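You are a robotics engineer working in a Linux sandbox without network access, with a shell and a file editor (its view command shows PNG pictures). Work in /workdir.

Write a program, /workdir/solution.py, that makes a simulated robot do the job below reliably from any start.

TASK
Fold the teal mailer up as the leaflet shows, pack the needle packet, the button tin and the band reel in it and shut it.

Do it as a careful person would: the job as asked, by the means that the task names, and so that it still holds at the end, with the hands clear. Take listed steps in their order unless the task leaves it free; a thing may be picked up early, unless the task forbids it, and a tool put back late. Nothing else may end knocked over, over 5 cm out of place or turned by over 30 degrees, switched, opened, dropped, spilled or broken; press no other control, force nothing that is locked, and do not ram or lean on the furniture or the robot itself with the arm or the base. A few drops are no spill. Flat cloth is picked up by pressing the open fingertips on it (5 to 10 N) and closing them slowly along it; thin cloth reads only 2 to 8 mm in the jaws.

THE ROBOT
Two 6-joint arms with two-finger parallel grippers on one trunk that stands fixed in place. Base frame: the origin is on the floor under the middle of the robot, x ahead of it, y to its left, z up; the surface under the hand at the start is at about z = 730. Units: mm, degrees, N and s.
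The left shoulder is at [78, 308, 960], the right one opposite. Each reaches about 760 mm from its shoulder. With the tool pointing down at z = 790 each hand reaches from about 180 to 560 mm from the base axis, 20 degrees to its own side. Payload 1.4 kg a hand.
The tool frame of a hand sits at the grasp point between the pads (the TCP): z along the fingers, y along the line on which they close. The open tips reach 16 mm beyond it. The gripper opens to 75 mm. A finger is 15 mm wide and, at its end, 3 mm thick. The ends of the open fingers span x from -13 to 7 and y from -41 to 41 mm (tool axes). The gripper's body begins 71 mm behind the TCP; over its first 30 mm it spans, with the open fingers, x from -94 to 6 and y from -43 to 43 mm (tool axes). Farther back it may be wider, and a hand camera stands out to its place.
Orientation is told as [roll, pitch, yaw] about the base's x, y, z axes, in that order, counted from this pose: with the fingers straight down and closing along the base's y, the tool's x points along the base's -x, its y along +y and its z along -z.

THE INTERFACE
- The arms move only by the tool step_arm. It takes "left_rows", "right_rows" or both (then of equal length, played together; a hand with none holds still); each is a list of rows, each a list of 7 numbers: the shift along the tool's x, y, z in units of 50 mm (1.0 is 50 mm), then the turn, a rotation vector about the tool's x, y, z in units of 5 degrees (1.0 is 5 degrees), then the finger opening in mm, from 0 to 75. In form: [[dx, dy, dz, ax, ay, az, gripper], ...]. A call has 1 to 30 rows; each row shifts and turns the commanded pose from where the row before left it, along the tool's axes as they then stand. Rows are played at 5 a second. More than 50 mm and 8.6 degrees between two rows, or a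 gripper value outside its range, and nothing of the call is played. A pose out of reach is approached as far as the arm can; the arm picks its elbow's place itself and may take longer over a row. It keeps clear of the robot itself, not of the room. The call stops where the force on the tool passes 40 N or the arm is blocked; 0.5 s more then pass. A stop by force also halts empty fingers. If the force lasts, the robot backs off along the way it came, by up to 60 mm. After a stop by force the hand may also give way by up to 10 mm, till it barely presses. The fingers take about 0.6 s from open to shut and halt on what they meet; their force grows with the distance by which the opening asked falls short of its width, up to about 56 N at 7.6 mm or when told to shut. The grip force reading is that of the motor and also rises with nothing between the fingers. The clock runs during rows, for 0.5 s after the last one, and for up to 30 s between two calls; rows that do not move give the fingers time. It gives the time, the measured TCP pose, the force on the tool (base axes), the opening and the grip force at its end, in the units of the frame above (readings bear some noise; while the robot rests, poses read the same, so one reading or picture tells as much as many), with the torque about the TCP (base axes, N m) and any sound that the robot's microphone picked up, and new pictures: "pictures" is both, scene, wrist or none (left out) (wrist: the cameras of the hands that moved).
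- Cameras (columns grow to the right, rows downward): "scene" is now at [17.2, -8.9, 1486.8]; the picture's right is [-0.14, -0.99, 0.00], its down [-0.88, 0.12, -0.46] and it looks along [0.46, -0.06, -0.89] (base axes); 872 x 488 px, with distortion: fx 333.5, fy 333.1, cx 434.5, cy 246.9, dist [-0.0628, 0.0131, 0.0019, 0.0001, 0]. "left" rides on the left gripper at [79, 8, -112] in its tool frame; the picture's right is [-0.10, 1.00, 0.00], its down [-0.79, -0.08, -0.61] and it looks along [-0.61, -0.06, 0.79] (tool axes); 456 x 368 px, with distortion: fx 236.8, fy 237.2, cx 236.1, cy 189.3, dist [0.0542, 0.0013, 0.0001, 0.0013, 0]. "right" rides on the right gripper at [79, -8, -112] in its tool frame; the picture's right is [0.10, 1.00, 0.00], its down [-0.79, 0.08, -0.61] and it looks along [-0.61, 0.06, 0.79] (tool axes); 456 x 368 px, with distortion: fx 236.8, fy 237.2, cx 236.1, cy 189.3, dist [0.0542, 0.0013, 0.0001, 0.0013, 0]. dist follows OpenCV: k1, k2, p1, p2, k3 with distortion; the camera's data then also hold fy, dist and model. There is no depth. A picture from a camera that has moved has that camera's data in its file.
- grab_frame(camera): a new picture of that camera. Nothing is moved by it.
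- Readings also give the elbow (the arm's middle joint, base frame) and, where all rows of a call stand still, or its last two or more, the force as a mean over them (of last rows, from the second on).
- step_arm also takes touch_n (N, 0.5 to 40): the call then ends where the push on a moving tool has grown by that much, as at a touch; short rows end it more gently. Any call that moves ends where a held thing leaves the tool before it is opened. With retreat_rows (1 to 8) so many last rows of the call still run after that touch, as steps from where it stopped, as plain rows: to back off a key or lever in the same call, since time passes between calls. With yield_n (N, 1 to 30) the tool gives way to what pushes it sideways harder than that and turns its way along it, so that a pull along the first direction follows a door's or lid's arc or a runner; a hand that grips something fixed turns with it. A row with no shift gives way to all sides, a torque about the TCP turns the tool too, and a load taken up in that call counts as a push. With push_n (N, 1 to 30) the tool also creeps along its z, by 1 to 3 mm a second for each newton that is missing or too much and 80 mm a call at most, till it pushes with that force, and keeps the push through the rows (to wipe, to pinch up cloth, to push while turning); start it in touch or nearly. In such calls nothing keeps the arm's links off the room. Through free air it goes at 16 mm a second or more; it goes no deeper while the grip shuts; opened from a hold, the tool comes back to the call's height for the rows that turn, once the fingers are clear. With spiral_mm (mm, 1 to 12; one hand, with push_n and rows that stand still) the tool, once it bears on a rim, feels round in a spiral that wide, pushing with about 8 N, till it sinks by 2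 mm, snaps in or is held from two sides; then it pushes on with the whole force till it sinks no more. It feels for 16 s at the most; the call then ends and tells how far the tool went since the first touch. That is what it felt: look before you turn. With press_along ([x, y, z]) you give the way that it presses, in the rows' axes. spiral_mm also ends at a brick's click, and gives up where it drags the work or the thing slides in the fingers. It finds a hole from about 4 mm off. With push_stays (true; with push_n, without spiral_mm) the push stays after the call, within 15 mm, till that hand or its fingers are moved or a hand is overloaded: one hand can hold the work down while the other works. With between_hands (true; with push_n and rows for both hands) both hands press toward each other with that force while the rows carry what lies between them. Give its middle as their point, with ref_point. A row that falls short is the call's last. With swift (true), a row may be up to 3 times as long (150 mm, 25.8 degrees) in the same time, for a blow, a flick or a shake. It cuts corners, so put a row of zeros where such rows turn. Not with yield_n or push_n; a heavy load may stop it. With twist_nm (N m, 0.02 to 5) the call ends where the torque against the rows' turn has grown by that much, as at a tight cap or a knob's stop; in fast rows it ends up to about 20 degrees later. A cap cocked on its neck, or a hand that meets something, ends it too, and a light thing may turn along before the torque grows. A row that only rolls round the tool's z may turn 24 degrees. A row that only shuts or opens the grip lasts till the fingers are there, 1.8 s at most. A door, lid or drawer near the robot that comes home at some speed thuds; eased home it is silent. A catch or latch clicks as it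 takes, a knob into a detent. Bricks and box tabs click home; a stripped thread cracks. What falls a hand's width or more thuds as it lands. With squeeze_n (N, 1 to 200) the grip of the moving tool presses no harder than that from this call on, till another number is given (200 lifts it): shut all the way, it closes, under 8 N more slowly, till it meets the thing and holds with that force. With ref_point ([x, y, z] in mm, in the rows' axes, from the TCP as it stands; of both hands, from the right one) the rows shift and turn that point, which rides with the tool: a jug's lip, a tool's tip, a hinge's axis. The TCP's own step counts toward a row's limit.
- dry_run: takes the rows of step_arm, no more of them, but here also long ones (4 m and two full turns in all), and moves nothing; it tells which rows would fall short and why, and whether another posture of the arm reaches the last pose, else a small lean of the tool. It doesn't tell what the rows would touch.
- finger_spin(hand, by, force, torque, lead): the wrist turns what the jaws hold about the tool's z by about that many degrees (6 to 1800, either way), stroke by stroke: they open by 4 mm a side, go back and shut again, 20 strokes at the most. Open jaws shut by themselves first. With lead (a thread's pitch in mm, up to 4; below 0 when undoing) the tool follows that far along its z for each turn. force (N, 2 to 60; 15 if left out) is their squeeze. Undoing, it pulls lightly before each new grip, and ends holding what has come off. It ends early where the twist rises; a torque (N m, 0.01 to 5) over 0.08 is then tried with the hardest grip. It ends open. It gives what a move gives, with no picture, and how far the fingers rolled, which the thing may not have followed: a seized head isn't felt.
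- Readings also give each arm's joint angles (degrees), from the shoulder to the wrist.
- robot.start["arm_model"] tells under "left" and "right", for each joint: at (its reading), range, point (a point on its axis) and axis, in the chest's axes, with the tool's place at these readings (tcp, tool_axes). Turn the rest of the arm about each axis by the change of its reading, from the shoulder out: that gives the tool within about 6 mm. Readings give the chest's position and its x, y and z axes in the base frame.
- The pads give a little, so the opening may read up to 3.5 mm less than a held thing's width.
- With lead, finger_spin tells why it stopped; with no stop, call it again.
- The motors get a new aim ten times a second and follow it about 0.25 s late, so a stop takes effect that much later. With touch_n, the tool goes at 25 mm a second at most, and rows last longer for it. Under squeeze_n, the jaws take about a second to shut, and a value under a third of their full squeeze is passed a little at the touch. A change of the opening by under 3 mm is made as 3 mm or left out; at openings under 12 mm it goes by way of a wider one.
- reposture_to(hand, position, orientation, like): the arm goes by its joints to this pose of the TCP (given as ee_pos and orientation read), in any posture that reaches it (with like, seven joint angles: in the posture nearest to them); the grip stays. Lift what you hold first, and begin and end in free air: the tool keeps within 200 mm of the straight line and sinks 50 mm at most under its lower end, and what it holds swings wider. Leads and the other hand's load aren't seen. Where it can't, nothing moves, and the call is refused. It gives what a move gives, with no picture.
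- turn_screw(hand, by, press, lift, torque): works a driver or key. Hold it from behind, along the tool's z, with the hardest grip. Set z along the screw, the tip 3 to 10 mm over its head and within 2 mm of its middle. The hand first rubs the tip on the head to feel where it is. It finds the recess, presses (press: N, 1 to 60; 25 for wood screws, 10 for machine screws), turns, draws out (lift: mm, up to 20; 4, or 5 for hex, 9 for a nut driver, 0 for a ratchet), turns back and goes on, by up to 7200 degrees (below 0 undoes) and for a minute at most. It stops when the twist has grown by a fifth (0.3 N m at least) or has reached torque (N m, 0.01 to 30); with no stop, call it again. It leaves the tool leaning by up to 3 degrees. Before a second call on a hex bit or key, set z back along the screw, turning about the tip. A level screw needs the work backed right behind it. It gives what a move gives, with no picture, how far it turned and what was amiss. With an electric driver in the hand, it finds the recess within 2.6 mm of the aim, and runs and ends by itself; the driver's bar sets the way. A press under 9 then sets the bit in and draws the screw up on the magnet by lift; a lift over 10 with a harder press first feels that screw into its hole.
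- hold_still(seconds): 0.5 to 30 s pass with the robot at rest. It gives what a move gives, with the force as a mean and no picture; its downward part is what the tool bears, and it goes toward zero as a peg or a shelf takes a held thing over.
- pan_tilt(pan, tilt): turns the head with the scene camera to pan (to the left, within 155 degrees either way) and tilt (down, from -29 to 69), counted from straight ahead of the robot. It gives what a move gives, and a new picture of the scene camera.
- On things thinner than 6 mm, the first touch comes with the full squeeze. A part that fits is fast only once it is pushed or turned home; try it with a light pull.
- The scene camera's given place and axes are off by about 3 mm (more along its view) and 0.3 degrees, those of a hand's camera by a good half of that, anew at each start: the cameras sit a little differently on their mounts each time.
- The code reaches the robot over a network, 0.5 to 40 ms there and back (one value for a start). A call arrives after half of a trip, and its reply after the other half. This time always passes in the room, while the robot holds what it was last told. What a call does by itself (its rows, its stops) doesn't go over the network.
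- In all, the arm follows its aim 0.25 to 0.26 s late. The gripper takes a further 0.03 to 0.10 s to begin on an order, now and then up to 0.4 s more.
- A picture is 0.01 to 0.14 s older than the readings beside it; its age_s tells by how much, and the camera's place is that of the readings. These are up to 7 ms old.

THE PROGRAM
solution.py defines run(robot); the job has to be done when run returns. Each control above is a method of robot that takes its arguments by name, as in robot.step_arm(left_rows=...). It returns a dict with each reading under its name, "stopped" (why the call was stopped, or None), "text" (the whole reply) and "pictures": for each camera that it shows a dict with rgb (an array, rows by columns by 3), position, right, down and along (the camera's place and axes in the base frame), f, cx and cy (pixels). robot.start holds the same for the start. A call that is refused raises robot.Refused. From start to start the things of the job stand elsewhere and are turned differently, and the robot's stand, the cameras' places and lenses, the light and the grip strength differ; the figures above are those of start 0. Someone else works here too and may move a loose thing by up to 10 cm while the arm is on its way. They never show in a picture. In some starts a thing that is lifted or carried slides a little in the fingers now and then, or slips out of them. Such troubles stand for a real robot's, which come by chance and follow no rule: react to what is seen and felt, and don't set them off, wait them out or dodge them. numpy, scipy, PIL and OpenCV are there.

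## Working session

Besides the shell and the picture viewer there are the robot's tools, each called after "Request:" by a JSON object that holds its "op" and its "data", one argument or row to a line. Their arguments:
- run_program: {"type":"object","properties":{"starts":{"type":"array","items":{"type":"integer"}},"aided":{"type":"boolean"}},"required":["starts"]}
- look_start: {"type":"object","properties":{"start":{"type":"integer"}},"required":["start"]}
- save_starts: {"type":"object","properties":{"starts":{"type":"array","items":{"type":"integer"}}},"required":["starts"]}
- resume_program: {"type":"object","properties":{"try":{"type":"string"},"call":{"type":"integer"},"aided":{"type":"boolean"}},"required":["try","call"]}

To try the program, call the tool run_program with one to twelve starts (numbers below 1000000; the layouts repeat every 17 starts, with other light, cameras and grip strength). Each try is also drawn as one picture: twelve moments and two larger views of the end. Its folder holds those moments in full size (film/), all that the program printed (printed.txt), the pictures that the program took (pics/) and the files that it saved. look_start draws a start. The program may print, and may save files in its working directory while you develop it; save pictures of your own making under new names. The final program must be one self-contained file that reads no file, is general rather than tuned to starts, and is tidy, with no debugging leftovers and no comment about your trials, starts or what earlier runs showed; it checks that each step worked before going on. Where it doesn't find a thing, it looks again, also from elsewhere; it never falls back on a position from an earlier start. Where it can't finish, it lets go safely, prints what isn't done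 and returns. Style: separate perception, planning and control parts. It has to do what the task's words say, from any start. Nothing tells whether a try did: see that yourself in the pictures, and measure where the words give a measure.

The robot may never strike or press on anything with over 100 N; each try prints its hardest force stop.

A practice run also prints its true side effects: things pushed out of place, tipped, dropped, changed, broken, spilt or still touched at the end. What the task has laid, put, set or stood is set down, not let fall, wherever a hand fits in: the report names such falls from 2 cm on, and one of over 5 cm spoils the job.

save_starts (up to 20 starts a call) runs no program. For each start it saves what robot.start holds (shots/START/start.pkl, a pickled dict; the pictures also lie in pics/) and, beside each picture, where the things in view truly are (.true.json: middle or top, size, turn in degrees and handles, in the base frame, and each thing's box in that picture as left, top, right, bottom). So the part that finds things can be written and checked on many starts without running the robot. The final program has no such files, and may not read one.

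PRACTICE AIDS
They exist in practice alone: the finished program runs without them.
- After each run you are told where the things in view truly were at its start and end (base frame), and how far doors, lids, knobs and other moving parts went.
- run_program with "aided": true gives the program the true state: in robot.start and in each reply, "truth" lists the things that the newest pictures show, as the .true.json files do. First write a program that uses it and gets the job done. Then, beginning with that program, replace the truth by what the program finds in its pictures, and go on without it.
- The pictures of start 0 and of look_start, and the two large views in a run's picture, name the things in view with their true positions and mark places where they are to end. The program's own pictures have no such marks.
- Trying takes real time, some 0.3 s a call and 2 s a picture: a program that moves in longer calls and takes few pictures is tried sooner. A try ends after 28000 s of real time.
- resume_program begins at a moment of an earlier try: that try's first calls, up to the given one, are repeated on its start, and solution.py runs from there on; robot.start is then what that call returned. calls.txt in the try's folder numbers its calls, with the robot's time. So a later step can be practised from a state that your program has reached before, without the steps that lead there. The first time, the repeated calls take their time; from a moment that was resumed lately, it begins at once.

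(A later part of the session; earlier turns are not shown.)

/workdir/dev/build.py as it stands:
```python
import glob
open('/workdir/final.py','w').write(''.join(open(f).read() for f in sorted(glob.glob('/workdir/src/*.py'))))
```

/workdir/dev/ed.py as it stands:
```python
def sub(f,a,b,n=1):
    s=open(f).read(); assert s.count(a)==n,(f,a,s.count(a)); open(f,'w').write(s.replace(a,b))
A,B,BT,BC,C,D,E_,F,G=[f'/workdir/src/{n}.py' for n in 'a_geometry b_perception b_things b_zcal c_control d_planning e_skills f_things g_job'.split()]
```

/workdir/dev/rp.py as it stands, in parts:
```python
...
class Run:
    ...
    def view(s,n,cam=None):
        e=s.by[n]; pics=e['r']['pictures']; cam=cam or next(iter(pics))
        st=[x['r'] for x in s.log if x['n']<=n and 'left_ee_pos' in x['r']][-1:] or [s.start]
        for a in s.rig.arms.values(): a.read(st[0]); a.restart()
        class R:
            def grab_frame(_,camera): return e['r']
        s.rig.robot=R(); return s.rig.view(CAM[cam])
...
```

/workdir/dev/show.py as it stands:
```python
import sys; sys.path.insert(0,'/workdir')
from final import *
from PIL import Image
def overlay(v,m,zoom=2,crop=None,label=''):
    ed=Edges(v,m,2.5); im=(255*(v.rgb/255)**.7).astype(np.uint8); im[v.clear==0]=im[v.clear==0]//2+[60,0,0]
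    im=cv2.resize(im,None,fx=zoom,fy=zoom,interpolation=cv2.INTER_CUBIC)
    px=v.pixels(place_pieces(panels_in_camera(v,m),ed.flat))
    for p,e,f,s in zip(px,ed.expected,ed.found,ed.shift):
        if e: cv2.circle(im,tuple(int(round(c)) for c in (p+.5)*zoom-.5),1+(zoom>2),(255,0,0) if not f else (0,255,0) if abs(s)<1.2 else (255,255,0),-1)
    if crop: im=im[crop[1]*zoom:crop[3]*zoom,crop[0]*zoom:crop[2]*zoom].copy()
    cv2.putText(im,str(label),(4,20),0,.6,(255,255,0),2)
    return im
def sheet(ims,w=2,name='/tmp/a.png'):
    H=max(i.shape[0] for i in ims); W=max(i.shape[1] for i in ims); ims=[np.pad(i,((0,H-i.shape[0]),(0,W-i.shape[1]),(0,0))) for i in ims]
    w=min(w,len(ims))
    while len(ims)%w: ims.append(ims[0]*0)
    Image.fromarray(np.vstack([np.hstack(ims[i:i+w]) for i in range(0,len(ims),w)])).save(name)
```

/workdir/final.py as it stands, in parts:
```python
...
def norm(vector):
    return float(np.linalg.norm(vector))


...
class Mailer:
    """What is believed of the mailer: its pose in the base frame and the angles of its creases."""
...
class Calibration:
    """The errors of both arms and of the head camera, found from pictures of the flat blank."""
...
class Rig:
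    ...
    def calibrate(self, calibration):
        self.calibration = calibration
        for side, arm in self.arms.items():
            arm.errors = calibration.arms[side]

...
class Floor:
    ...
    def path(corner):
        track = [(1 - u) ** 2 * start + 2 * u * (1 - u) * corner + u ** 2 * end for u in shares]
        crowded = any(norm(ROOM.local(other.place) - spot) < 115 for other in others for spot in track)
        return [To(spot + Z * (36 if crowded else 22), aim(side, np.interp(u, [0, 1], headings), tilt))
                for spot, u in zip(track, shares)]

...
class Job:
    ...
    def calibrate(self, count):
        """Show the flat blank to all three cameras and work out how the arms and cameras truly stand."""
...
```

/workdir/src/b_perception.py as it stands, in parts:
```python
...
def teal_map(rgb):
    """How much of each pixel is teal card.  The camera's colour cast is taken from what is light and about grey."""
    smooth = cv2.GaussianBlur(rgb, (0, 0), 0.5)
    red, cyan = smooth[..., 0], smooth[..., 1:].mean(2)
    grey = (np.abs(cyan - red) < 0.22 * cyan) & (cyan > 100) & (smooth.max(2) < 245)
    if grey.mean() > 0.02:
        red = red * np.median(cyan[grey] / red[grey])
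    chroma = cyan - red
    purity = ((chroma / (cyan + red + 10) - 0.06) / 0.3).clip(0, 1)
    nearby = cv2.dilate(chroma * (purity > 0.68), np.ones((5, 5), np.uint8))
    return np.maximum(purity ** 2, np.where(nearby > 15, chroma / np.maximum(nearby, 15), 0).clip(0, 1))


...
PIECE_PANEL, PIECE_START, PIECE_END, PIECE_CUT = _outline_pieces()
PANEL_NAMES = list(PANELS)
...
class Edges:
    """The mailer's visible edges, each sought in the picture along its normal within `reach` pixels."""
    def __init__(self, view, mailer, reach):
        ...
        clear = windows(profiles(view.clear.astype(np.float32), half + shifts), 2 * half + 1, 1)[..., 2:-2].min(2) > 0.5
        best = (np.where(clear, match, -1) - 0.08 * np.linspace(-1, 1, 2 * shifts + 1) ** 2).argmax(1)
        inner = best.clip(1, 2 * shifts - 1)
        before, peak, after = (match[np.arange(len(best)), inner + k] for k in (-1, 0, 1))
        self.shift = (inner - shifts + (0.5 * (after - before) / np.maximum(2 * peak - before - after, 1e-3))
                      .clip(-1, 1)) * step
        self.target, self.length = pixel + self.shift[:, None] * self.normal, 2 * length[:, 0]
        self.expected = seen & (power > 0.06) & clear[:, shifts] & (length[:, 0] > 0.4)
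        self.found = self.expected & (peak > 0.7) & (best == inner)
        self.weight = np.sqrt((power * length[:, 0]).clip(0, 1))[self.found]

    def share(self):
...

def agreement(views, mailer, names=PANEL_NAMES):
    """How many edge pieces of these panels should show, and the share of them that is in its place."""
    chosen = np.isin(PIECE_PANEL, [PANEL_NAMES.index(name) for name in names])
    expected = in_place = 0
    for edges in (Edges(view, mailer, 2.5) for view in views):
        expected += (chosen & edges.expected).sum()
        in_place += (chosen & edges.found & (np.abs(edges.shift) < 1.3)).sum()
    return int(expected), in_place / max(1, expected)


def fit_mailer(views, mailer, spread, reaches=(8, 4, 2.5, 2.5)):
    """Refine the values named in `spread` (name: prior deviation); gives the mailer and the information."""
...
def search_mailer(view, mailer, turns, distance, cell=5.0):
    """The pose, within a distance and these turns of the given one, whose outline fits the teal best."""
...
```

View /tmp/a.png

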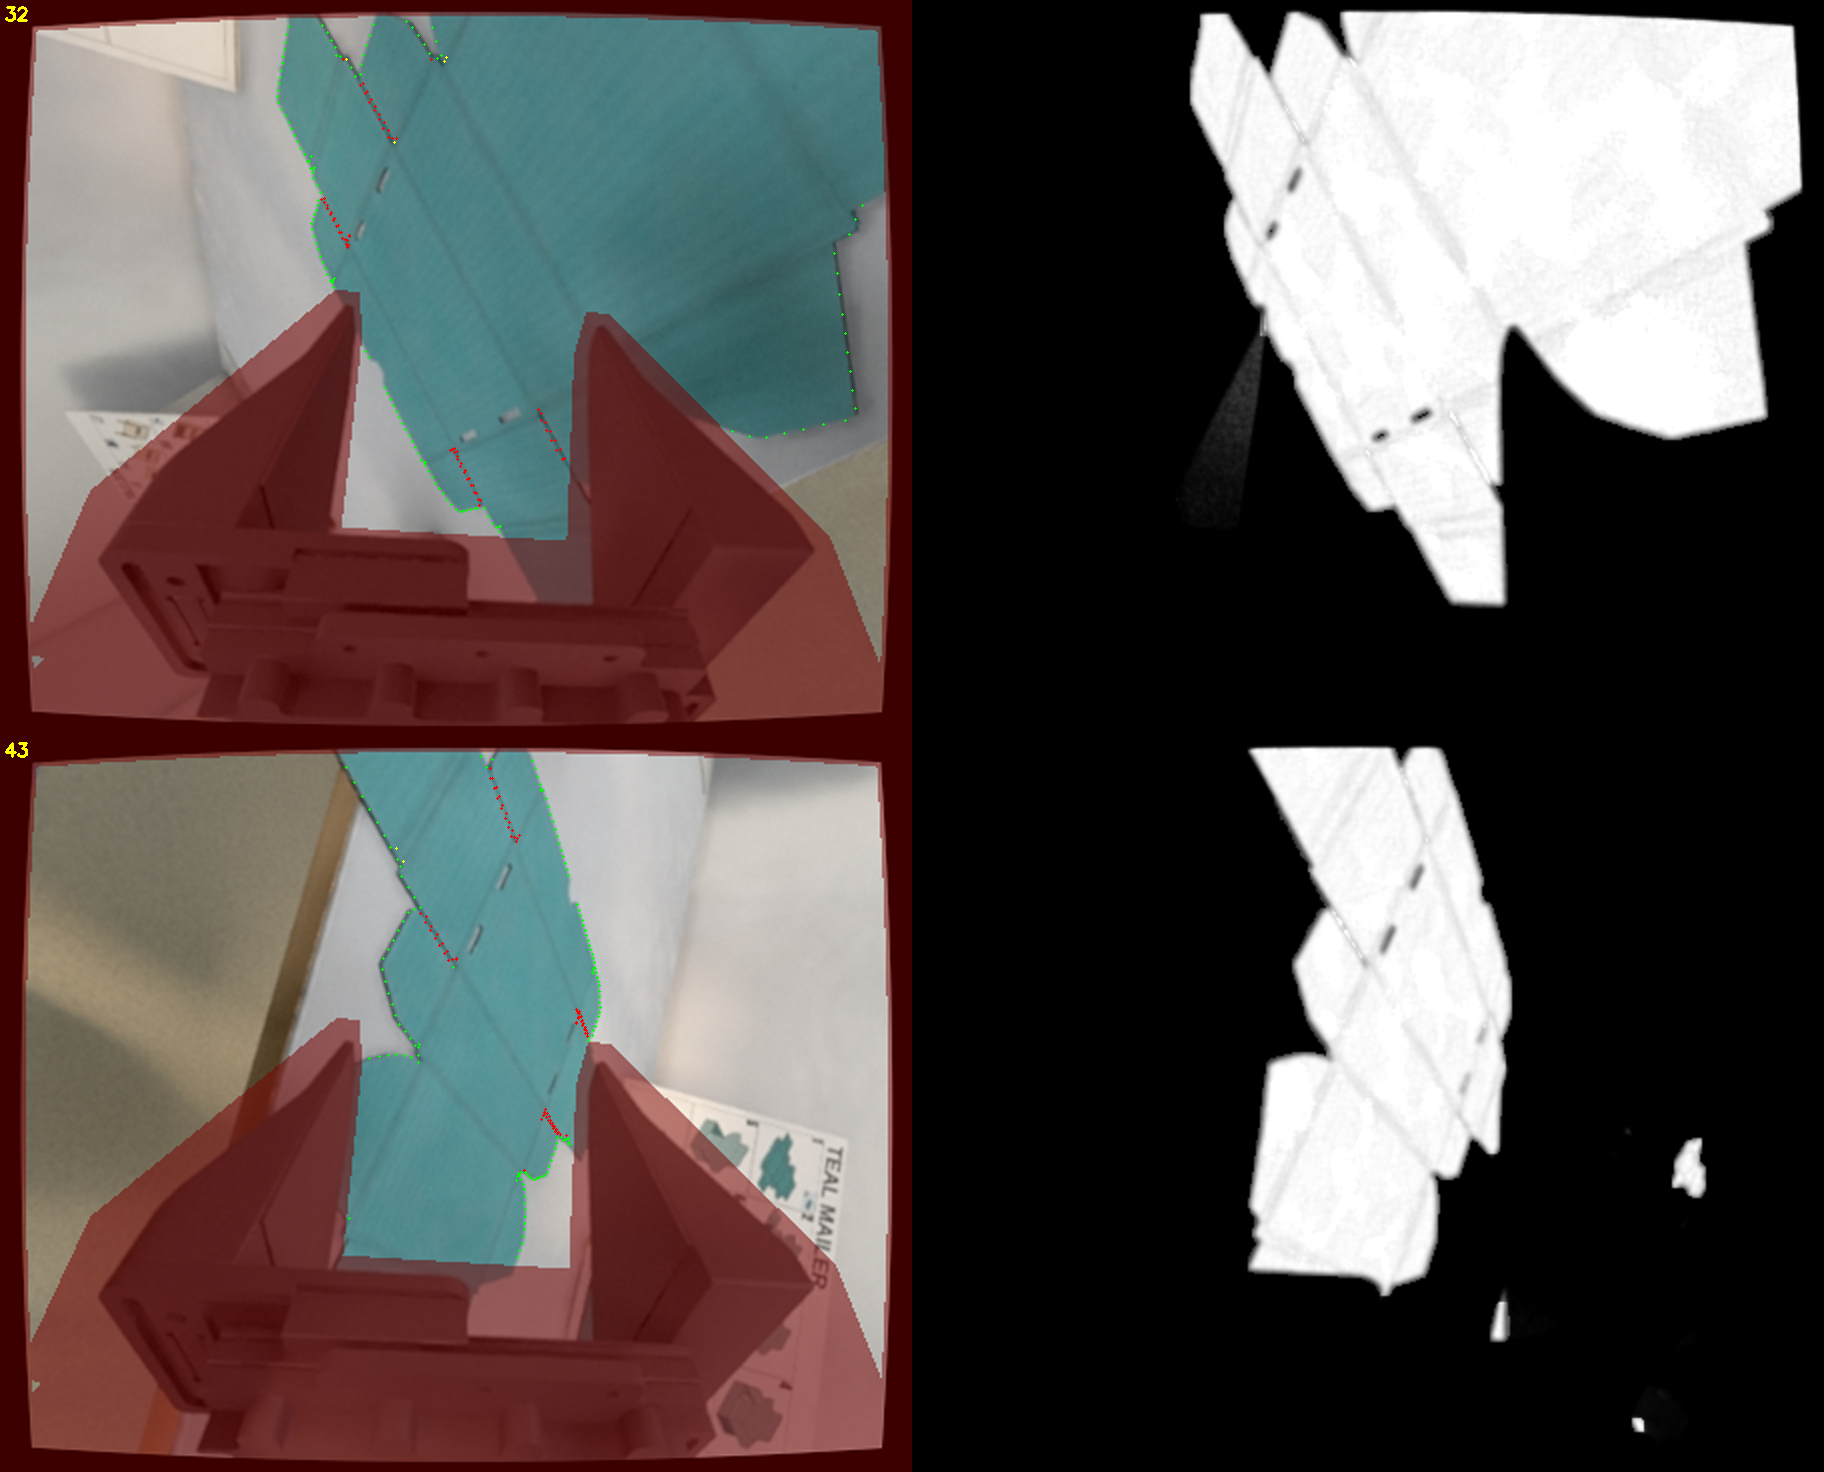

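```bash
cd /workdir; cat > dev/tealstat.py <<'E'
import glob,re,numpy as np,cv2,collections
from PIL import Image
best={}
for d in sorted(glob.glob('runs/*_start*')):
    s=int(d.split('start')[1]); n=len(glob.glob(d+'/pics/*_right.png'))
    if n>=8 and glob.glob(d+'/pics/000_scene.png'): best[s]=d
A=collections.defaultdict(list)
for s,d in sorted(best.items()):
    for cam in('scene','left','right'):
        fs=sorted(glob.glob(f'{d}/pics/*_{cam}.png'))[1:]; fs=fs[::max(1,len(fs)//12)]
        for f in fs:
            im=cv2.GaussianBlur(np.asarray(Image.open(f).convert('RGB'),np.float32),(0,0),.5); cy=(im[...,1]+im[...,2])/2; red=im[...,0]; ra=(cy-red)/(cy+red+10)
            t=(ra>0.17).astype(np.uint8); m=cv2.erode(t,np.ones((5,5),np.uint8))>0
            if m.sum()<500: continue
            g=(np.abs(cy-red)<.22*cy)&(cy>100)&(im.max(2)<245)
            ring=g&(cv2.dilate(t,np.ones((25,25),np.uint8))>0)&(cv2.dilate(t,np.ones((9,9),np.uint8))==0)
            if ring.sum()<100 or g.sum()<100: continue
            A[cam].append((s,np.median(cy[m]/red[m]),np.median(cy[g]/red[g]),np.median(cy[ring]/red[ring]),ring.sum()))
np.set_printoptions(precision=3,suppress=True)
for cam,a in A.items():
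    a=np.array(a); q=[0,1,10,50,90,99,100]
    print(cam,len(a)); print(' teal',np.percentile(a[:,1],q)); print(' teal/all',np.percentile(a[:,1]/a[:,2],q)); print(' teal/ring',np.percentile(a[:,1]/a[:,3],q)); print(' ring',np.percentile(a[:,3],q)); print(' all/ring',np.percentile(a[:,2]/a[:,3],q)); print(' n',np.percentile(a[:,4],q))
E
python3 dev/tealstat.py
```

```text
scene 645
 teal [1.759 1.807 1.93  2.084 2.253 2.485 2.681]
 teal/all [1.903 1.981 2.041 2.127 2.241 2.516 2.755]
 teal/ring [1.935 1.987 2.031 2.114 2.25  2.562 2.801]
 ring [0.894 0.905 0.917 0.978 1.04  1.075 1.082]
 all/ring [0.934 0.941 0.965 1.003 1.023 1.03  1.038]
 n [ 5174.    7794.24 10250.4  12825.   16319.4  18611.16 19500.  ]
left 706
 teal [1.779 1.827 1.907 2.055 2.413 2.722 2.858]
 teal/all [1.942 1.968 2.006 2.064 2.492 2.734 2.821]
 teal/ring [1.916 1.971 2.009 2.063 2.524 2.819 2.938]
 ring [0.867 0.891 0.924 0.975 1.03  1.06  1.068]
 all/ring [0.91  0.945 0.989 1.002 1.027 1.048 1.051]
 n [ 1130.    2472.05  5387.5   8323.   10724.5  12648.35 14104.  ]
right 702
 teal [1.767 1.805 1.921 2.039 2.469 2.869 3.208]
 teal/all [1.863 1.963 2.012 2.07  2.565 2.914 3.151]
 teal/ring [1.916 1.971 2.015 2.069 2.6   2.964 3.205]
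 ring [0.855 0.895 0.921 0.97  1.03  1.085 1.091]
 all/ring [0.946 0.957 0.989 1.002 1.027 1.044 1.112]
 n [  603.    1287.34  4798.1   8136.   11019.   13213.18 15523.  ]/workdir/dev/tealstat.py:18: RuntimeWarning: divide by zero encountered in divide
  A[cam].append((s,np.median(cy[m]/red[m]),np.median(cy[g]/red[g]),np.median(cy[ring]/red[ring]),ring.sum()))
```

```bash
cd /workdir/dev; python3 - <<'E'
from ed import *
sub(B,'''    """How much of each pixel is teal card.  The camera's colour cast is taken from what is light and about grey."""
    smooth = cv2.GaussianBlur(rgb, (0, 0), 0.5)
    red, cyan = smooth[..., 0], smooth[..., 1:].mean(2)
    grey = (np.abs(cyan - red) < 0.22 * cyan) & (cyan > 100) & (smooth.max(2) < 245)
    if grey.mean() > 0.02:
''','''    """How much of each pixel is teal card.  The colour cast is taken from the grey table beside the card."""
    smooth = cv2.GaussianBlur(rgb, (0, 0), 0.5)
    red, cyan = smooth[..., 0], smooth[..., 1:].mean(2)
    far, near = (cv2.dilate(np.uint8(cyan > 1.45 * red + 5), np.ones((size, size), np.uint8)) for size in (25, 9))
    grey = (far > near) & (np.abs(cyan - red) < 0.22 * cyan) & (cyan > 100) & (smooth.max(2) < 245)
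    if grey.sum() > 300:
''')
sub(B,'''        self.found = self.expected & (peak > 0.7) & (best == inner)
''','''        self.found = self.expected & (peak > 0.7) & (best == inner)
        self.bold = power > 1.0
''')
sub(B,'''def agreement(views, mailer, names=PANEL_NAMES):
    """How many edge pieces of these panels should show, and the share of them that is in its place."""
    chosen = np.isin(PIECE_PANEL, [PANEL_NAMES.index(name) for name in names])
    expected = in_place = 0
    for edges in (Edges(view, mailer, 2.5) for view in views):
''','''def agreement(views, mailer, names=PANEL_NAMES, slits=True):
    """How many edge pieces of these panels should show, and the share of them that is in its place.

    The slits between panels, which a blurred picture does not show, may be left out.
    """
    expected = in_place = 0
    for edges in (Edges(view, mailer, 2.5) for view in views):
        chosen = np.isin(PIECE_PANEL, [PANEL_NAMES.index(name) for name in names]) & (edges.bold | slits)
''')
E
cd ..; python3 dev/build.py; grep -n "agreement" src/*.py; cat > dev/sight3.py <<'E'
import sys; sys.path.insert(0,'/workdir/dev')
from rp import *
spread = {"x": 30, "y": 30, "z": 30, "roll": 6, "pitch": 6, "yaw": 6}
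for name in sys.argv[1:]:
    r=Run(name); out=[]; wrong=[]
    for e in r.log:
        if e['call']=='grab_frame' and 'survey' in e['where'] and 'calibrate' in e['where']:
            r.rig.calibrate(Calibration(r.rig.calibration.chains))
            v=r.view(e['n']); blank=Mailer(**e['mailer'])
            fits=[fit_mailer([v],g,spread,(16, 8, 4, 2.5, 2.5, 2.5))[0] for g in (blank, search_mailer(v, blank, range(-6, 7, 3), 60))]
            ag=[agreement([v],f,slits=False) for f in fits]; i=int(ag[1][1]>ag[0][1])
            out.append(f"{ag[i][0]}:{ag[i][1]*100:.0f}/{agreement([v],fits[i])[1]*100:.0f}")
            if norm(fits[0].origin-fits[1].origin)>4: wrong.append(f"{norm(fits[0].origin-fits[1].origin):.0f}mm:{ag[1-i][1]*100:.0f}")
    print(name,*out,'WRONG',*wrong,flush=True)
E
python3 dev/sight3.py 091_start309 091_start231 087_start242 087_start244 087_start246 & python3 dev/sight3.py 087_start248 087_start249 087_start250 087_start251 087_start254 085_start226 085_start227; wait
```

```text
src/b_perception.py:224:def agreement(views, mailer, names=PANEL_NAMES, slits=True):
src/b_perception.py:308:    if agreement(views, best)[1] < 0.6:
src/b_zcal.py:94:    apparent, information = max(fits, key=lambda fit: agreement([view], fit[0])[1])
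src/b_zcal.py:95:    count, share = agreement([view], apparent)
src/e_skills.py:14:    count, share = agreement(views, seen)
src/g_job.py:33:            if agreement([view], fit_mailer([view], blank, {"x": 8, "y": 8, "z": 15, "yaw": 2})[0])[1] > 0.55:
091_start309 274:100/95 94:100/90 87:99/75 138:95/87 74:99/98 120:94/85 146:99/83 173:96/87 131:95/82 128:95/93 168:95/93 152:82/68 89:97/70 156:85/80 103:98/95 196:85/74 98:96/75 274:100/92 WRONG
087_start248 275:100/98 106:93/81 125:88/87 169:93/86 174:96/94 83:98/98 143:96/93 128:100/93 125:89/84 199:94/74 105:86/74 139:88/65 113:98/79 178:93/93 168:89/89 122:95/74 152:91/73 275:100/99 WRONG 14mm:64
091_start231 271:100/95 163:81/76 70:97/87 168:92/86 144:94/86 74:96/95 184:97/80 129:93/83 159:97/88 209:91/71 149:80/73 135:92/64 161:88/70 124:98/76 131:93/72 117:97/89 147:86/67 271:100/96 WRONG 26mm:57
087_start249 275:100/96 128:89/90 145:85/84 152:95/94 168:89/79 145:96/83 152:89/88 107:94/73 104:99/79 165:83/81 186:85/75 87:85/77 134:87/70 121:100/81 135:81/73 165:94/82 134:99/94 275:100/94 WRONG 13mm:66
087_start242 247:100/97 73:62/50 145:94/93 169:91/86 109:86/78 146:100/86 113:95/93 154:73/63 123:100/83 147:82/66 109:88/89 64:98/86 151:97/97 122:100/99 79:94/94 89:84/84 154:92/78 246:100/95 WRONG 46mm:34 38mm:26
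087_start250 245:100/94 127:94/92 119:96/96 157:81/68 150:100/85 59:100/98 147:62/54 142:60/53 146:96/85 125:94/82 111:88/58 145:92/82 190:52/48 138:97/87 80:85/82 111:97/84 116:91/82 246:100/94 WRONG 44mm:16 15mm:27
087_start244 270:100/88 151:98/96 162:83/72 125:52/38 152:79/68 148:83/75 156:100/89 147:100/73 126:91/81 115:86/60 96:85/75 156:94/89 157:96/93 146:97/97 163:98/82 114:92/91 67:99/73 270:100/87 WRONG 28mm:23 49mm:18 33mm:5 70mm:22
087_start251 268:100/91 155:85/76 135:100/99 116:74/64 109:88/81 168:95/96 142:80/77 69:93/88 112:83/69 126:75/74 150:89/78 154:90/82 136:75/66 91:99/82 136:90/71 151:78/62 159:91/89 268:100/92 WRONG 44mm:13 33mm:28 6mm:70 11mm:54 8mm:63
087_start246 222:100/93 121:79/64 130:93/89 158:80/71 140:92/78 176:55/50 84:95/77 140:88/85 113:79/67 130:77/68 150:97/79 107:96/89 141:87/86 118:77/62 161:98/91 121:83/83 89:82/80 222:100/92 WRONG 55mm:22 16mm:66
087_start254 272:100/95 127:98/87 131:82/69 136:90/75 120:98/70 61:95/94 141:89/81 146:94/85 119:83/71 158:91/70 157:96/93 163:93/80 142:89/79 161:94/89 149:97/92 158:97/98 178:98/93 272:100/94 WRONG
085_start226 275:100/91 151:89/79 103:89/78 148:92/91 74:100/97 134:85/78 107:100/92 178:88/73 72:99/73 121:97/94 156:83/73 135:82/73 97:98/93 66:98/82 183:16/13 118:89/88 144:28/22 275:100/92 WRONG 58mm:53 37mm:27 43mm:14 53mm:22 102mm:16 131mm:11
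085_start227 267:100/86 171:99/95 155:83/71 159:80/67 136:88/80 123:92/74 137:100/78 130:100/71 119:92/79 126:93/70 142:98/93 93:88/89 147:92/90 89:100/84 92:96/87 68:99/75 119:85/72 267:100/87 WRONG 41mm:17
```

```bash
cd /workdir; sed -n 1,330p src/e_skills.py
```

```text
# ------------------------------------------------------------------------------- skills

def look(rig, *creases, cameras=(HEAD,)):
    """Find the mailer anew; gives how far it lay from where it was believed.

    The creases that are given by name are fitted too, and those given by a scan are sought through it.
    """
    views = [rig.view(camera) for camera in cameras]
    before = rig.mailer
    seen = locate_mailer(views, before, [crease for crease in creases if isinstance(crease, str)],
                         [crease for crease in creases if not isinstance(crease, str)])
    count, share = agreement(views, seen)
    if count < 25 or share < 0.35:
        raise Failed("the mailer is not seen well enough")
    rig.mailer = seen
    return apart(before, seen)


def expect(rig, changes):
    rig.mailer = rig.mailer.but(changes)


def require(condition, trouble):
    if not condition:
        raise Failed(trouble)


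def lower_finger(axes):
    return -int(np.sign(axes[2, 1]))


def go_home(rig, *sides):
    rig.move({side: route(rig, side, home(side)) for side in sides or SIDES}, frame=ROOM, step=35.0, by_joints=True)
    rig.anchor(*sides or SIDES)


def approach(rig, side, way, *creases, finger=0):
    """Fly to a waypoint by the mailer (`way` gives it), and follow if the mailer has been moved meanwhile."""
    for _ in range(3):
        rig.fly(side, way(), finger=finger)
        moved = look(rig, *creases)
        require(moved < 45, "the mailer has been moved")
        if moved < 8:
            return


def press_down(rig, side, spot, axes, opening, force):
    """Hold the flat card down with the fingertips."""
    approach(rig, side, lambda: To(spot + Z * 50, axes, opening, NO_FORCE), "back")
    rig.go(side, To(spot + Z * 10, axes), To(spot + Z * 2), To(force=-Z * force), step=12.0)


def lift_off(rig, side, height=50):
    rig.go(side, To(force=NO_FORCE), To(rig.tip(side, goal=True)[0] + Z * height))


def shut_on_card(rig, side):
    rig.go(side, To(opening=0))
    require(EMPTY_GAP < rig.arms[side].gap < 7, f"the {NAME[side]} hand did not get hold of the card")
    rig.arms[side].pinching = True


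def let_go_of_card(rig, side, opening, way_out):
    """Ease the push, open, and back off by `way_out`."""
    tip, _ = rig.tip(side, goal=True)
    rig.go(side, To(force=NO_FORCE))
    rig.go(side, To(opening=opening), PAUSE, PAUSE, To(tip + way_out))


def drag(rig, goal, plan):
    """Slide the flat blank over the table under one fingertip of each hand."""
    start, press = rig.mailer, 6.0
    poses = [between(start, goal, 1.04 * share) for share in np.linspace(0, 1, 2 + int(apart(start, goal) / 12))]
    tracks = {side: [ROOM.local(pose.world(point)) for pose in poses] for side, (point, _) in plan.items()}
    rig.move({side: [To(tracks[side][0] + Z * 50, plan[side][1], 0)] for side in plan},
             frame=ROOM, step=35.0, by_joints=True)
    if look(rig) > 15:
        return
    rig.move({side: [To(track[0] + Z * 8), To(track[0] + Z), To(force=-Z * press)] for side, track in tracks.items()},
             frame=ROOM, step=12.0)
    pulls = {side: (track[-1] - track[0]) / max(10.0, norm(track[-1] - track[0])) * 0.45 * (press + 2)
             for side, track in tracks.items()}
    rig.move({side: [To(force=pulls[side] - Z * press), *[To(spot + Z) for spot in track[1:]], To(force=-Z * press)]
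              for side, track in tracks.items()}, frame=ROOM, step=30.0)
    rig.move({side: [To(force=NO_FORCE), To(track[-1] + Z * 50)] for side, track in tracks.items()}, frame=ROOM)
    rig.mailer = goal


def lid_track(side, angle):
    """The lower finger under the side edge of the lid, with the back wall at this angle."""
    tip = on({"back": angle}, "back", side * np.interp(angle, [0, 16, 60], [66, 60, 55]),
             np.interp(angle, [90, 140], [230, 224]), np.interp(angle, [0, 16, 60, 90], [3, 6, 5, 2]))
    axes = aim(side, np.interp(angle, [45, 90], [90, 120]), np.interp(angle, [0, 15, 45, 100, 143], [45, 55, 58, 55, 40]),
               np.interp(angle, [0, 45, 100, 143], [90, 55, 40, 55]))
    return To(tip, axes, np.interp(angle, [0, 45, 90], [75, 65, 60]), NO_FORCE)


def swing_lid(rig, side, *stations):
    rig.go(side, *[lid_track(side, angle) for angle in stations], finger=lower_finger(lid_track(side, 0).axes), step=25.0)


def work_under_edge(rig, side, edge):
    """Press a fingertip against the card's cut edge, raise it by friction and rock the tip in under it."""
    inward = at(side, -1, 0, 0)

    def axes(tilt, pitch, yaw):
        R = aim(side, 90, tilt, 90)
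        return rot(np.cross(R[:, 0], inward) * yaw) @ rot(np.cross(R[:, 0], -Z) * pitch) @ R

    finger = lower_finger(axes(12, 0, 0))
    rig.fly(side, To(edge - inward * 12 + Z * 40, axes(12, 0, -8), 75), finger=finger)
    look(rig, cameras=(HEAD, side))
    for step, *path in (
            (8, To(edge - inward * 10 + Z * 8), To(edge - inward * 10, force=-Z)),
            (4, To(edge - inward, force=inward - Z), To(force=3.5 * inward - Z)),
            (2, To(force=3.5 * inward), To(edge - inward + Z * 7)),
            (20, To(axes=axes(12, 22, -8)), To(axes=axes(12, 22, 12)), To(axes=axes(35, 22, 12))),
            (4, To(edge + inward * 8 + Z * 7, axes(45, 10, 5), force=2 * inward))):
        rig.go(side, *path, finger=finger, step=step)


def start_back_wall(rig, side):
    """Get under the flat lid and bend the back crease a little; the finger stays under the lid."""
    rig.fly(side, To(at(side, 110, 230, 100), aim(side, 70, 15, 70), 75))
    press_down(rig, -side, at(-side, 10, 5, 3), aim(-side, 80, 35), 70, 20)
    work_under_edge(rig, side, at(side, 76.5, 234, 0))
    swing_lid(rig, side, 4, 8, 12, 16)
    look(rig, angles("back", 0, 25))
    require(rig.mailer["back"] > 6, "the finger did not get under the lid")
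    swing_lid(rig, side, 25, 35, 45, 55, 55, 45, 35, 25, 14)
    lift_off(rig, -side, 30)
    rig.go(-side, To(at(-side, 172, 0, 50), aim(-side, 70, 38)))
    expect(rig, {"back": 16})


def press_wall_over(rig, side, wall, x, finger, until):
    """Press a wall that leans far inward down by force till it is at this angle, and give its crease time."""
    outward = 1 if wall == "back" else -1
    push = unit([0, -0.35 * outward, -1])

    def way(angle, force):
        return To(on({wall: angle}, wall, x, outward * 104, 3), force=push * force)

    rig.go(side, way(141, 5), finger=finger, trim=0)
    for force in (10, 13, 16, 19, 22, 25, 26):
        rig.go(side, way(until + 0.5, force), finger=finger, trim=0)
        _, y, z = rig.tip(side, finger)[0]
        if np.degrees(np.arctan2(z - HALF_CARD, outward * y - 54)) > until:
            break
    rig.go(side, way(until - 1.5, 5), finger=finger, trim=0)
    rig.wait(8)


def finish_back_wall(rig, side, until):
    """Swing the lid over the base, then press the back wall itself so far that it springs back to upright."""
    finger = lower_finger(lid_track(side, 0).axes)
    press_down(rig, -side, at(-side, 178, 0, 3), aim(-side, 80, 45), 72, 20)
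    require(rig.mailer["back"] > 8, "the lid slipped off the finger")
    if rig.mailer["back"] < 70:
        start = max(12, rig.mailer["back"] - 13)
        entry = lid_track(side, start)
        if norm(rig.tip(side, finger)[0] - entry.tip) > 25:
            rig.fly(side, entry._replace(tip=entry.tip + at(side, 60, 0, 0)), finger=finger)
        swing_lid(rig, side, *np.arange(start, 131, 10), 140)
        rig.wait(5)
        swing_lid(rig, side, 130, 120, 110, 100, 90, 76)
        rig.go(side, To(lid_track(side, 76).tip + at(side, 100, 0, 0)), finger=finger)
        look(rig, angles("back", 0, 100))
        require(rig.mailer["back"] > 66, "the back wall did not come up")

    def behind(angle, out=4, x=-20):
        return on({"back": angle}, "back", side * x, 106, out)

    def sweep(force, *stations, **options):
        rig.go(side, *[To(behind(a), force=(behind(a, 0) - behind(a, 1)) * force) for a in stations], step=25.0, **options)

    rig.fly(side, To(behind(70, 25, 160) + Z * 50, aim(side, 135, 67, 70), 0))
    rig.go(side, To(behind(70, 25, 100)), To(behind(70, 15)), step=25.0)
    sweep(1.5, 75, 85, 95)
    sweep(2.5, 105, 115, trim=0.6)
    sweep(3, 125, 135, trim=0.6)
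    press_wall_over(rig, side, "back", side * -20, 0, until)
    sweep(0, 135, 120, 105, 90, 75)
    rig.go(side, To(behind(70, 25, 100)), To(behind(70, 25, 160) + Z * 50), step=25.0)
    lift_off(rig, -side)
    look(rig, wall_angles("back"))


def take_by_tuck(rig, side):
    """Pinch the side edge of the upright tuck flap; gives the waypoint of that hold."""
    def hold(back):
        return To(on({"back": back}, "back", side * 56, 238), rot(X * (back - 90)) @ aim(side, 90, 75))

    def before():
        tip, axes = hold(rig.mailer["back"])[:2]
        return To(tip + at(side, 70, 0, 20), axes, 70, NO_FORCE)

    approach(rig, side, before, "back")
    rig.go(side, hold(rig.mailer["back"]), step=25.0)
    shut_on_card(rig, side)
    rig.go(side, hold(79))
    expect(rig, {"back": 79})
    return hold(79)


def slide_held(rig, side, goal, lift):
    """Slide the mailer, which this hand holds, to the goal."""
    start, (tip, axes) = rig.mailer, rig.tip(side, goal=True)
    poses = [between(start, goal, share) for share in np.linspace(0, 1, 2 + int(apart(start, goal) / 14))]
    rig.go(side, *[To(start.local(pose.world(tip)) + Z * lift, start.axes.T @ pose.axes @ axes) for pose in poses], step=25.0)
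    rig.mailer = poses[-1]


def front_axes(side, tilt):
    return aim(side, 0, tilt, -90) @ rot(Y * -20)


def raise_front_wall(rig, side, goal, until):
    """This hand puts the mailer in place and holds it; the other gets under the front wall and folds it over."""
    folder, finger = -side, lower_finger(front_axes(-side, 45))

    def sweep(x, force, *stations, **options):
        rig.go(folder, *[To(on({"front": a}, "front", folder * x, -np.interp(a, [20, 50], [99, 104]),
                               np.interp(a, [0, 20, 60], [3, 8, 3])),
                            front_axes(folder, np.interp(a, [0, 20, 90, 140], [45, 46, 45, 35])),
                            np.interp(a, [0, 60, 140], [75, 70, 40]), rot(X * -a) @ Z * force) for a in stations],
               finger=finger, step=25.0, **options)

    rig.fly(folder, To(at(folder, 190, -40, 110), aim(folder, 60, 30), 75))
    flat, back = rig.mailer["front"] < 25, rig.mailer["back"]
    if flat or apart(rig.mailer, goal) > 25:
        take_by_tuck(rig, side)
        slide_held(rig, side, goal, 1)
        look(rig, "back")
        tip, axes = rig.tip(side, goal=True)
        if flat:
            rig.fly(folder, To(at(folder, 120, -120, 90), aim(folder, 30, 25, -40)),
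                    To(at(folder, 52, -140, 40), front_axes(folder, 45)), finger=finger)
            rig.go(side, To(tip + Z * 50, rot(X * -7) @ axes))
            rig.go(folder, To(at(folder, 52, -138, 10)), To(at(folder, 50, -104, 10)), finger=finger, step=10.0)
            rig.move({side: [To(tip + Z * 25), To(tip, axes)],
                      folder: [To(at(folder, 50, -100, 9)), To(at(folder, 50, -98, 8))]}, {folder: finger}, step=10.0)
        rig.go(side, To(opening=70), PAUSE, To(tip + at(side, 40, 0, 0), rot(X * -3) @ aim(side, 90, 66)))
        expect(rig, {"back": back})
    rig.go(side, To(at(side, 150, 35, 170), aim(side, 85, 55)), To(at(side, 150, 0, 120), aim(side, 85, 48), 54))
    if flat:
        rig.go(side, To(at(side, 35, 0, 53), aim(side, 84, 45)), step=35.0)
        rig.go(side, To(at(side, 35, 0, 13)), To(at(side, 35, 0, 5)), To(force=-Z * 22), step=12.0)
        look(rig, "back", angles("front", 0, 20))
        sweep(50, 4, 20)
        for angle in (35, 50, 65, 80, 92):
            sweep(50, 4, angle - 7, angle, trim=0.6)
        sweep(50, 1, 80, 65, 50)
        sweep(50, 0, 35)
        lift_off(rig, side, 30)
        look(rig, "back", angles("front", 0, 70))
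        require(rig.mailer["front"] > 20, "the finger did not get under the front wall")
    else:
        rig.fly(folder, To(at(folder, 120, -120, 90), aim(folder, 30, 25, -40)),
                To(at(folder, 52, -150, 50), front_axes(folder, 45)), finger=finger)
    rig.go(side, To(at(side, 175, 0, 53), aim(side, 72, 37), 72), step=35.0)
    press_down(rig, side, at(side, 175, 0, 3), aim(side, 72, 37), 72, 22)
    sweep(-35, 0, rig.mailer["front"] - 14)
    sweep(-35, 1.5, *[a for a in (35, 50, 65, 80) if a > rig.mailer["front"]], 86)
    for angle in (92, 107, 122, 137):
        sweep(-35, 3.5, angle - 6, angle, trim=0.6)
    press_wall_over(rig, folder, "front", folder * -30, finger, until)
    sweep(-35, 1, 130, 110, 90)
    sweep(-35, 0, 70)
    rig.go(folder, To(at(folder, -20, -110, 90)), To(at(folder, 120, -100, 120), aim(folder, 45, 30, 30)),
           To(at(folder, 200, -60, 130)), step=30.0)
    lift_off(rig, side, 70)
    look(rig, "back", wall_angles("front"))


def stand_by(rig, *sides):
    """Hands beside the mailer, out of the head camera's way and with their own cameras on it."""
    rig.move({side: [To(at(side, 250, -25, 135), aim(side, 75, 42), 75, NO_FORCE)] for side in sides or SIDES},
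             step=35.0, by_joints=True)
    rig.anchor(*sides or SIDES)


def inspect(rig, *creases):
    stand_by(rig)
    look(rig, *creases, cameras=(HEAD, LEFT, RIGHT))


def hold_front_wall(rig, side, work):
    """Pinch the front wall, slide the mailer to its place for this work and press it down there."""
    spot, axes = at(side, 35, -55, 26), aim(side, 90, 32)
    lean = -Y * 40 * np.cos(np.radians(rig.mailer["front"]))
    approach(rig, side, lambda: To(spot + lean + at(side, 35, -1, 70), axes, 40))
    rig.go(side, To(spot + lean), step=15.0)
    shut_on_card(rig, side)
    if apart(rig.mailer, work_pose(work)) > 5:
        slide_held(rig, side, work_pose(work), 2)
    rig.go(side, To(spot, axes, force=-Z * 8))
    expect(rig, {"front": 90})
    look(rig, "back")
    return at(side, 35, -3, 70)


def hold_lid(rig, side, back, x=48, y=192, tilt=60):
    """Pinch the upright lid through its wing, set the back wall to this angle and press the mailer down."""
    def way(angle):
        return To(on({"back": angle}, "back", side * x, y), rot(X * (angle - 90)) @ aim(side, 90, tilt))

    def before():
        tip, axes = way(rig.mailer["back"] + 0.5 * rig.mailer["lid"])[:2]
        return To(tip - axes[:, 2] * (163 - x), axes, 75)

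    approach(rig, side, before, "back")
    rig.go(side, way(rig.mailer["back"] + 0.5 * rig.mailer["lid"]))
    shut_on_card(rig, side)
    rig.go(side, way(back), To(force=-Z * 8), step=10.0)
    expect(rig, {"back": back + 1, "lid": 0})
    look(rig, "back")
    return -way(back).axes[:, 2] * (163 - x)


EAR_AIMS = {"front": [(45, 45, 120), (45, 40, 120), (75, 30, 150), (105, 35, 180)],
            "back": [(105, 45, 120), (85, 45, 120), (75, 48, 120), (72, 52, 120)]}


def fold_ear(rig, side, wall, until):
    """Push an ear so far into the box that it springs back to stand along the side."""
    name, end = part(side, wall + " ear"), 1 if wall == "back" else -1
```

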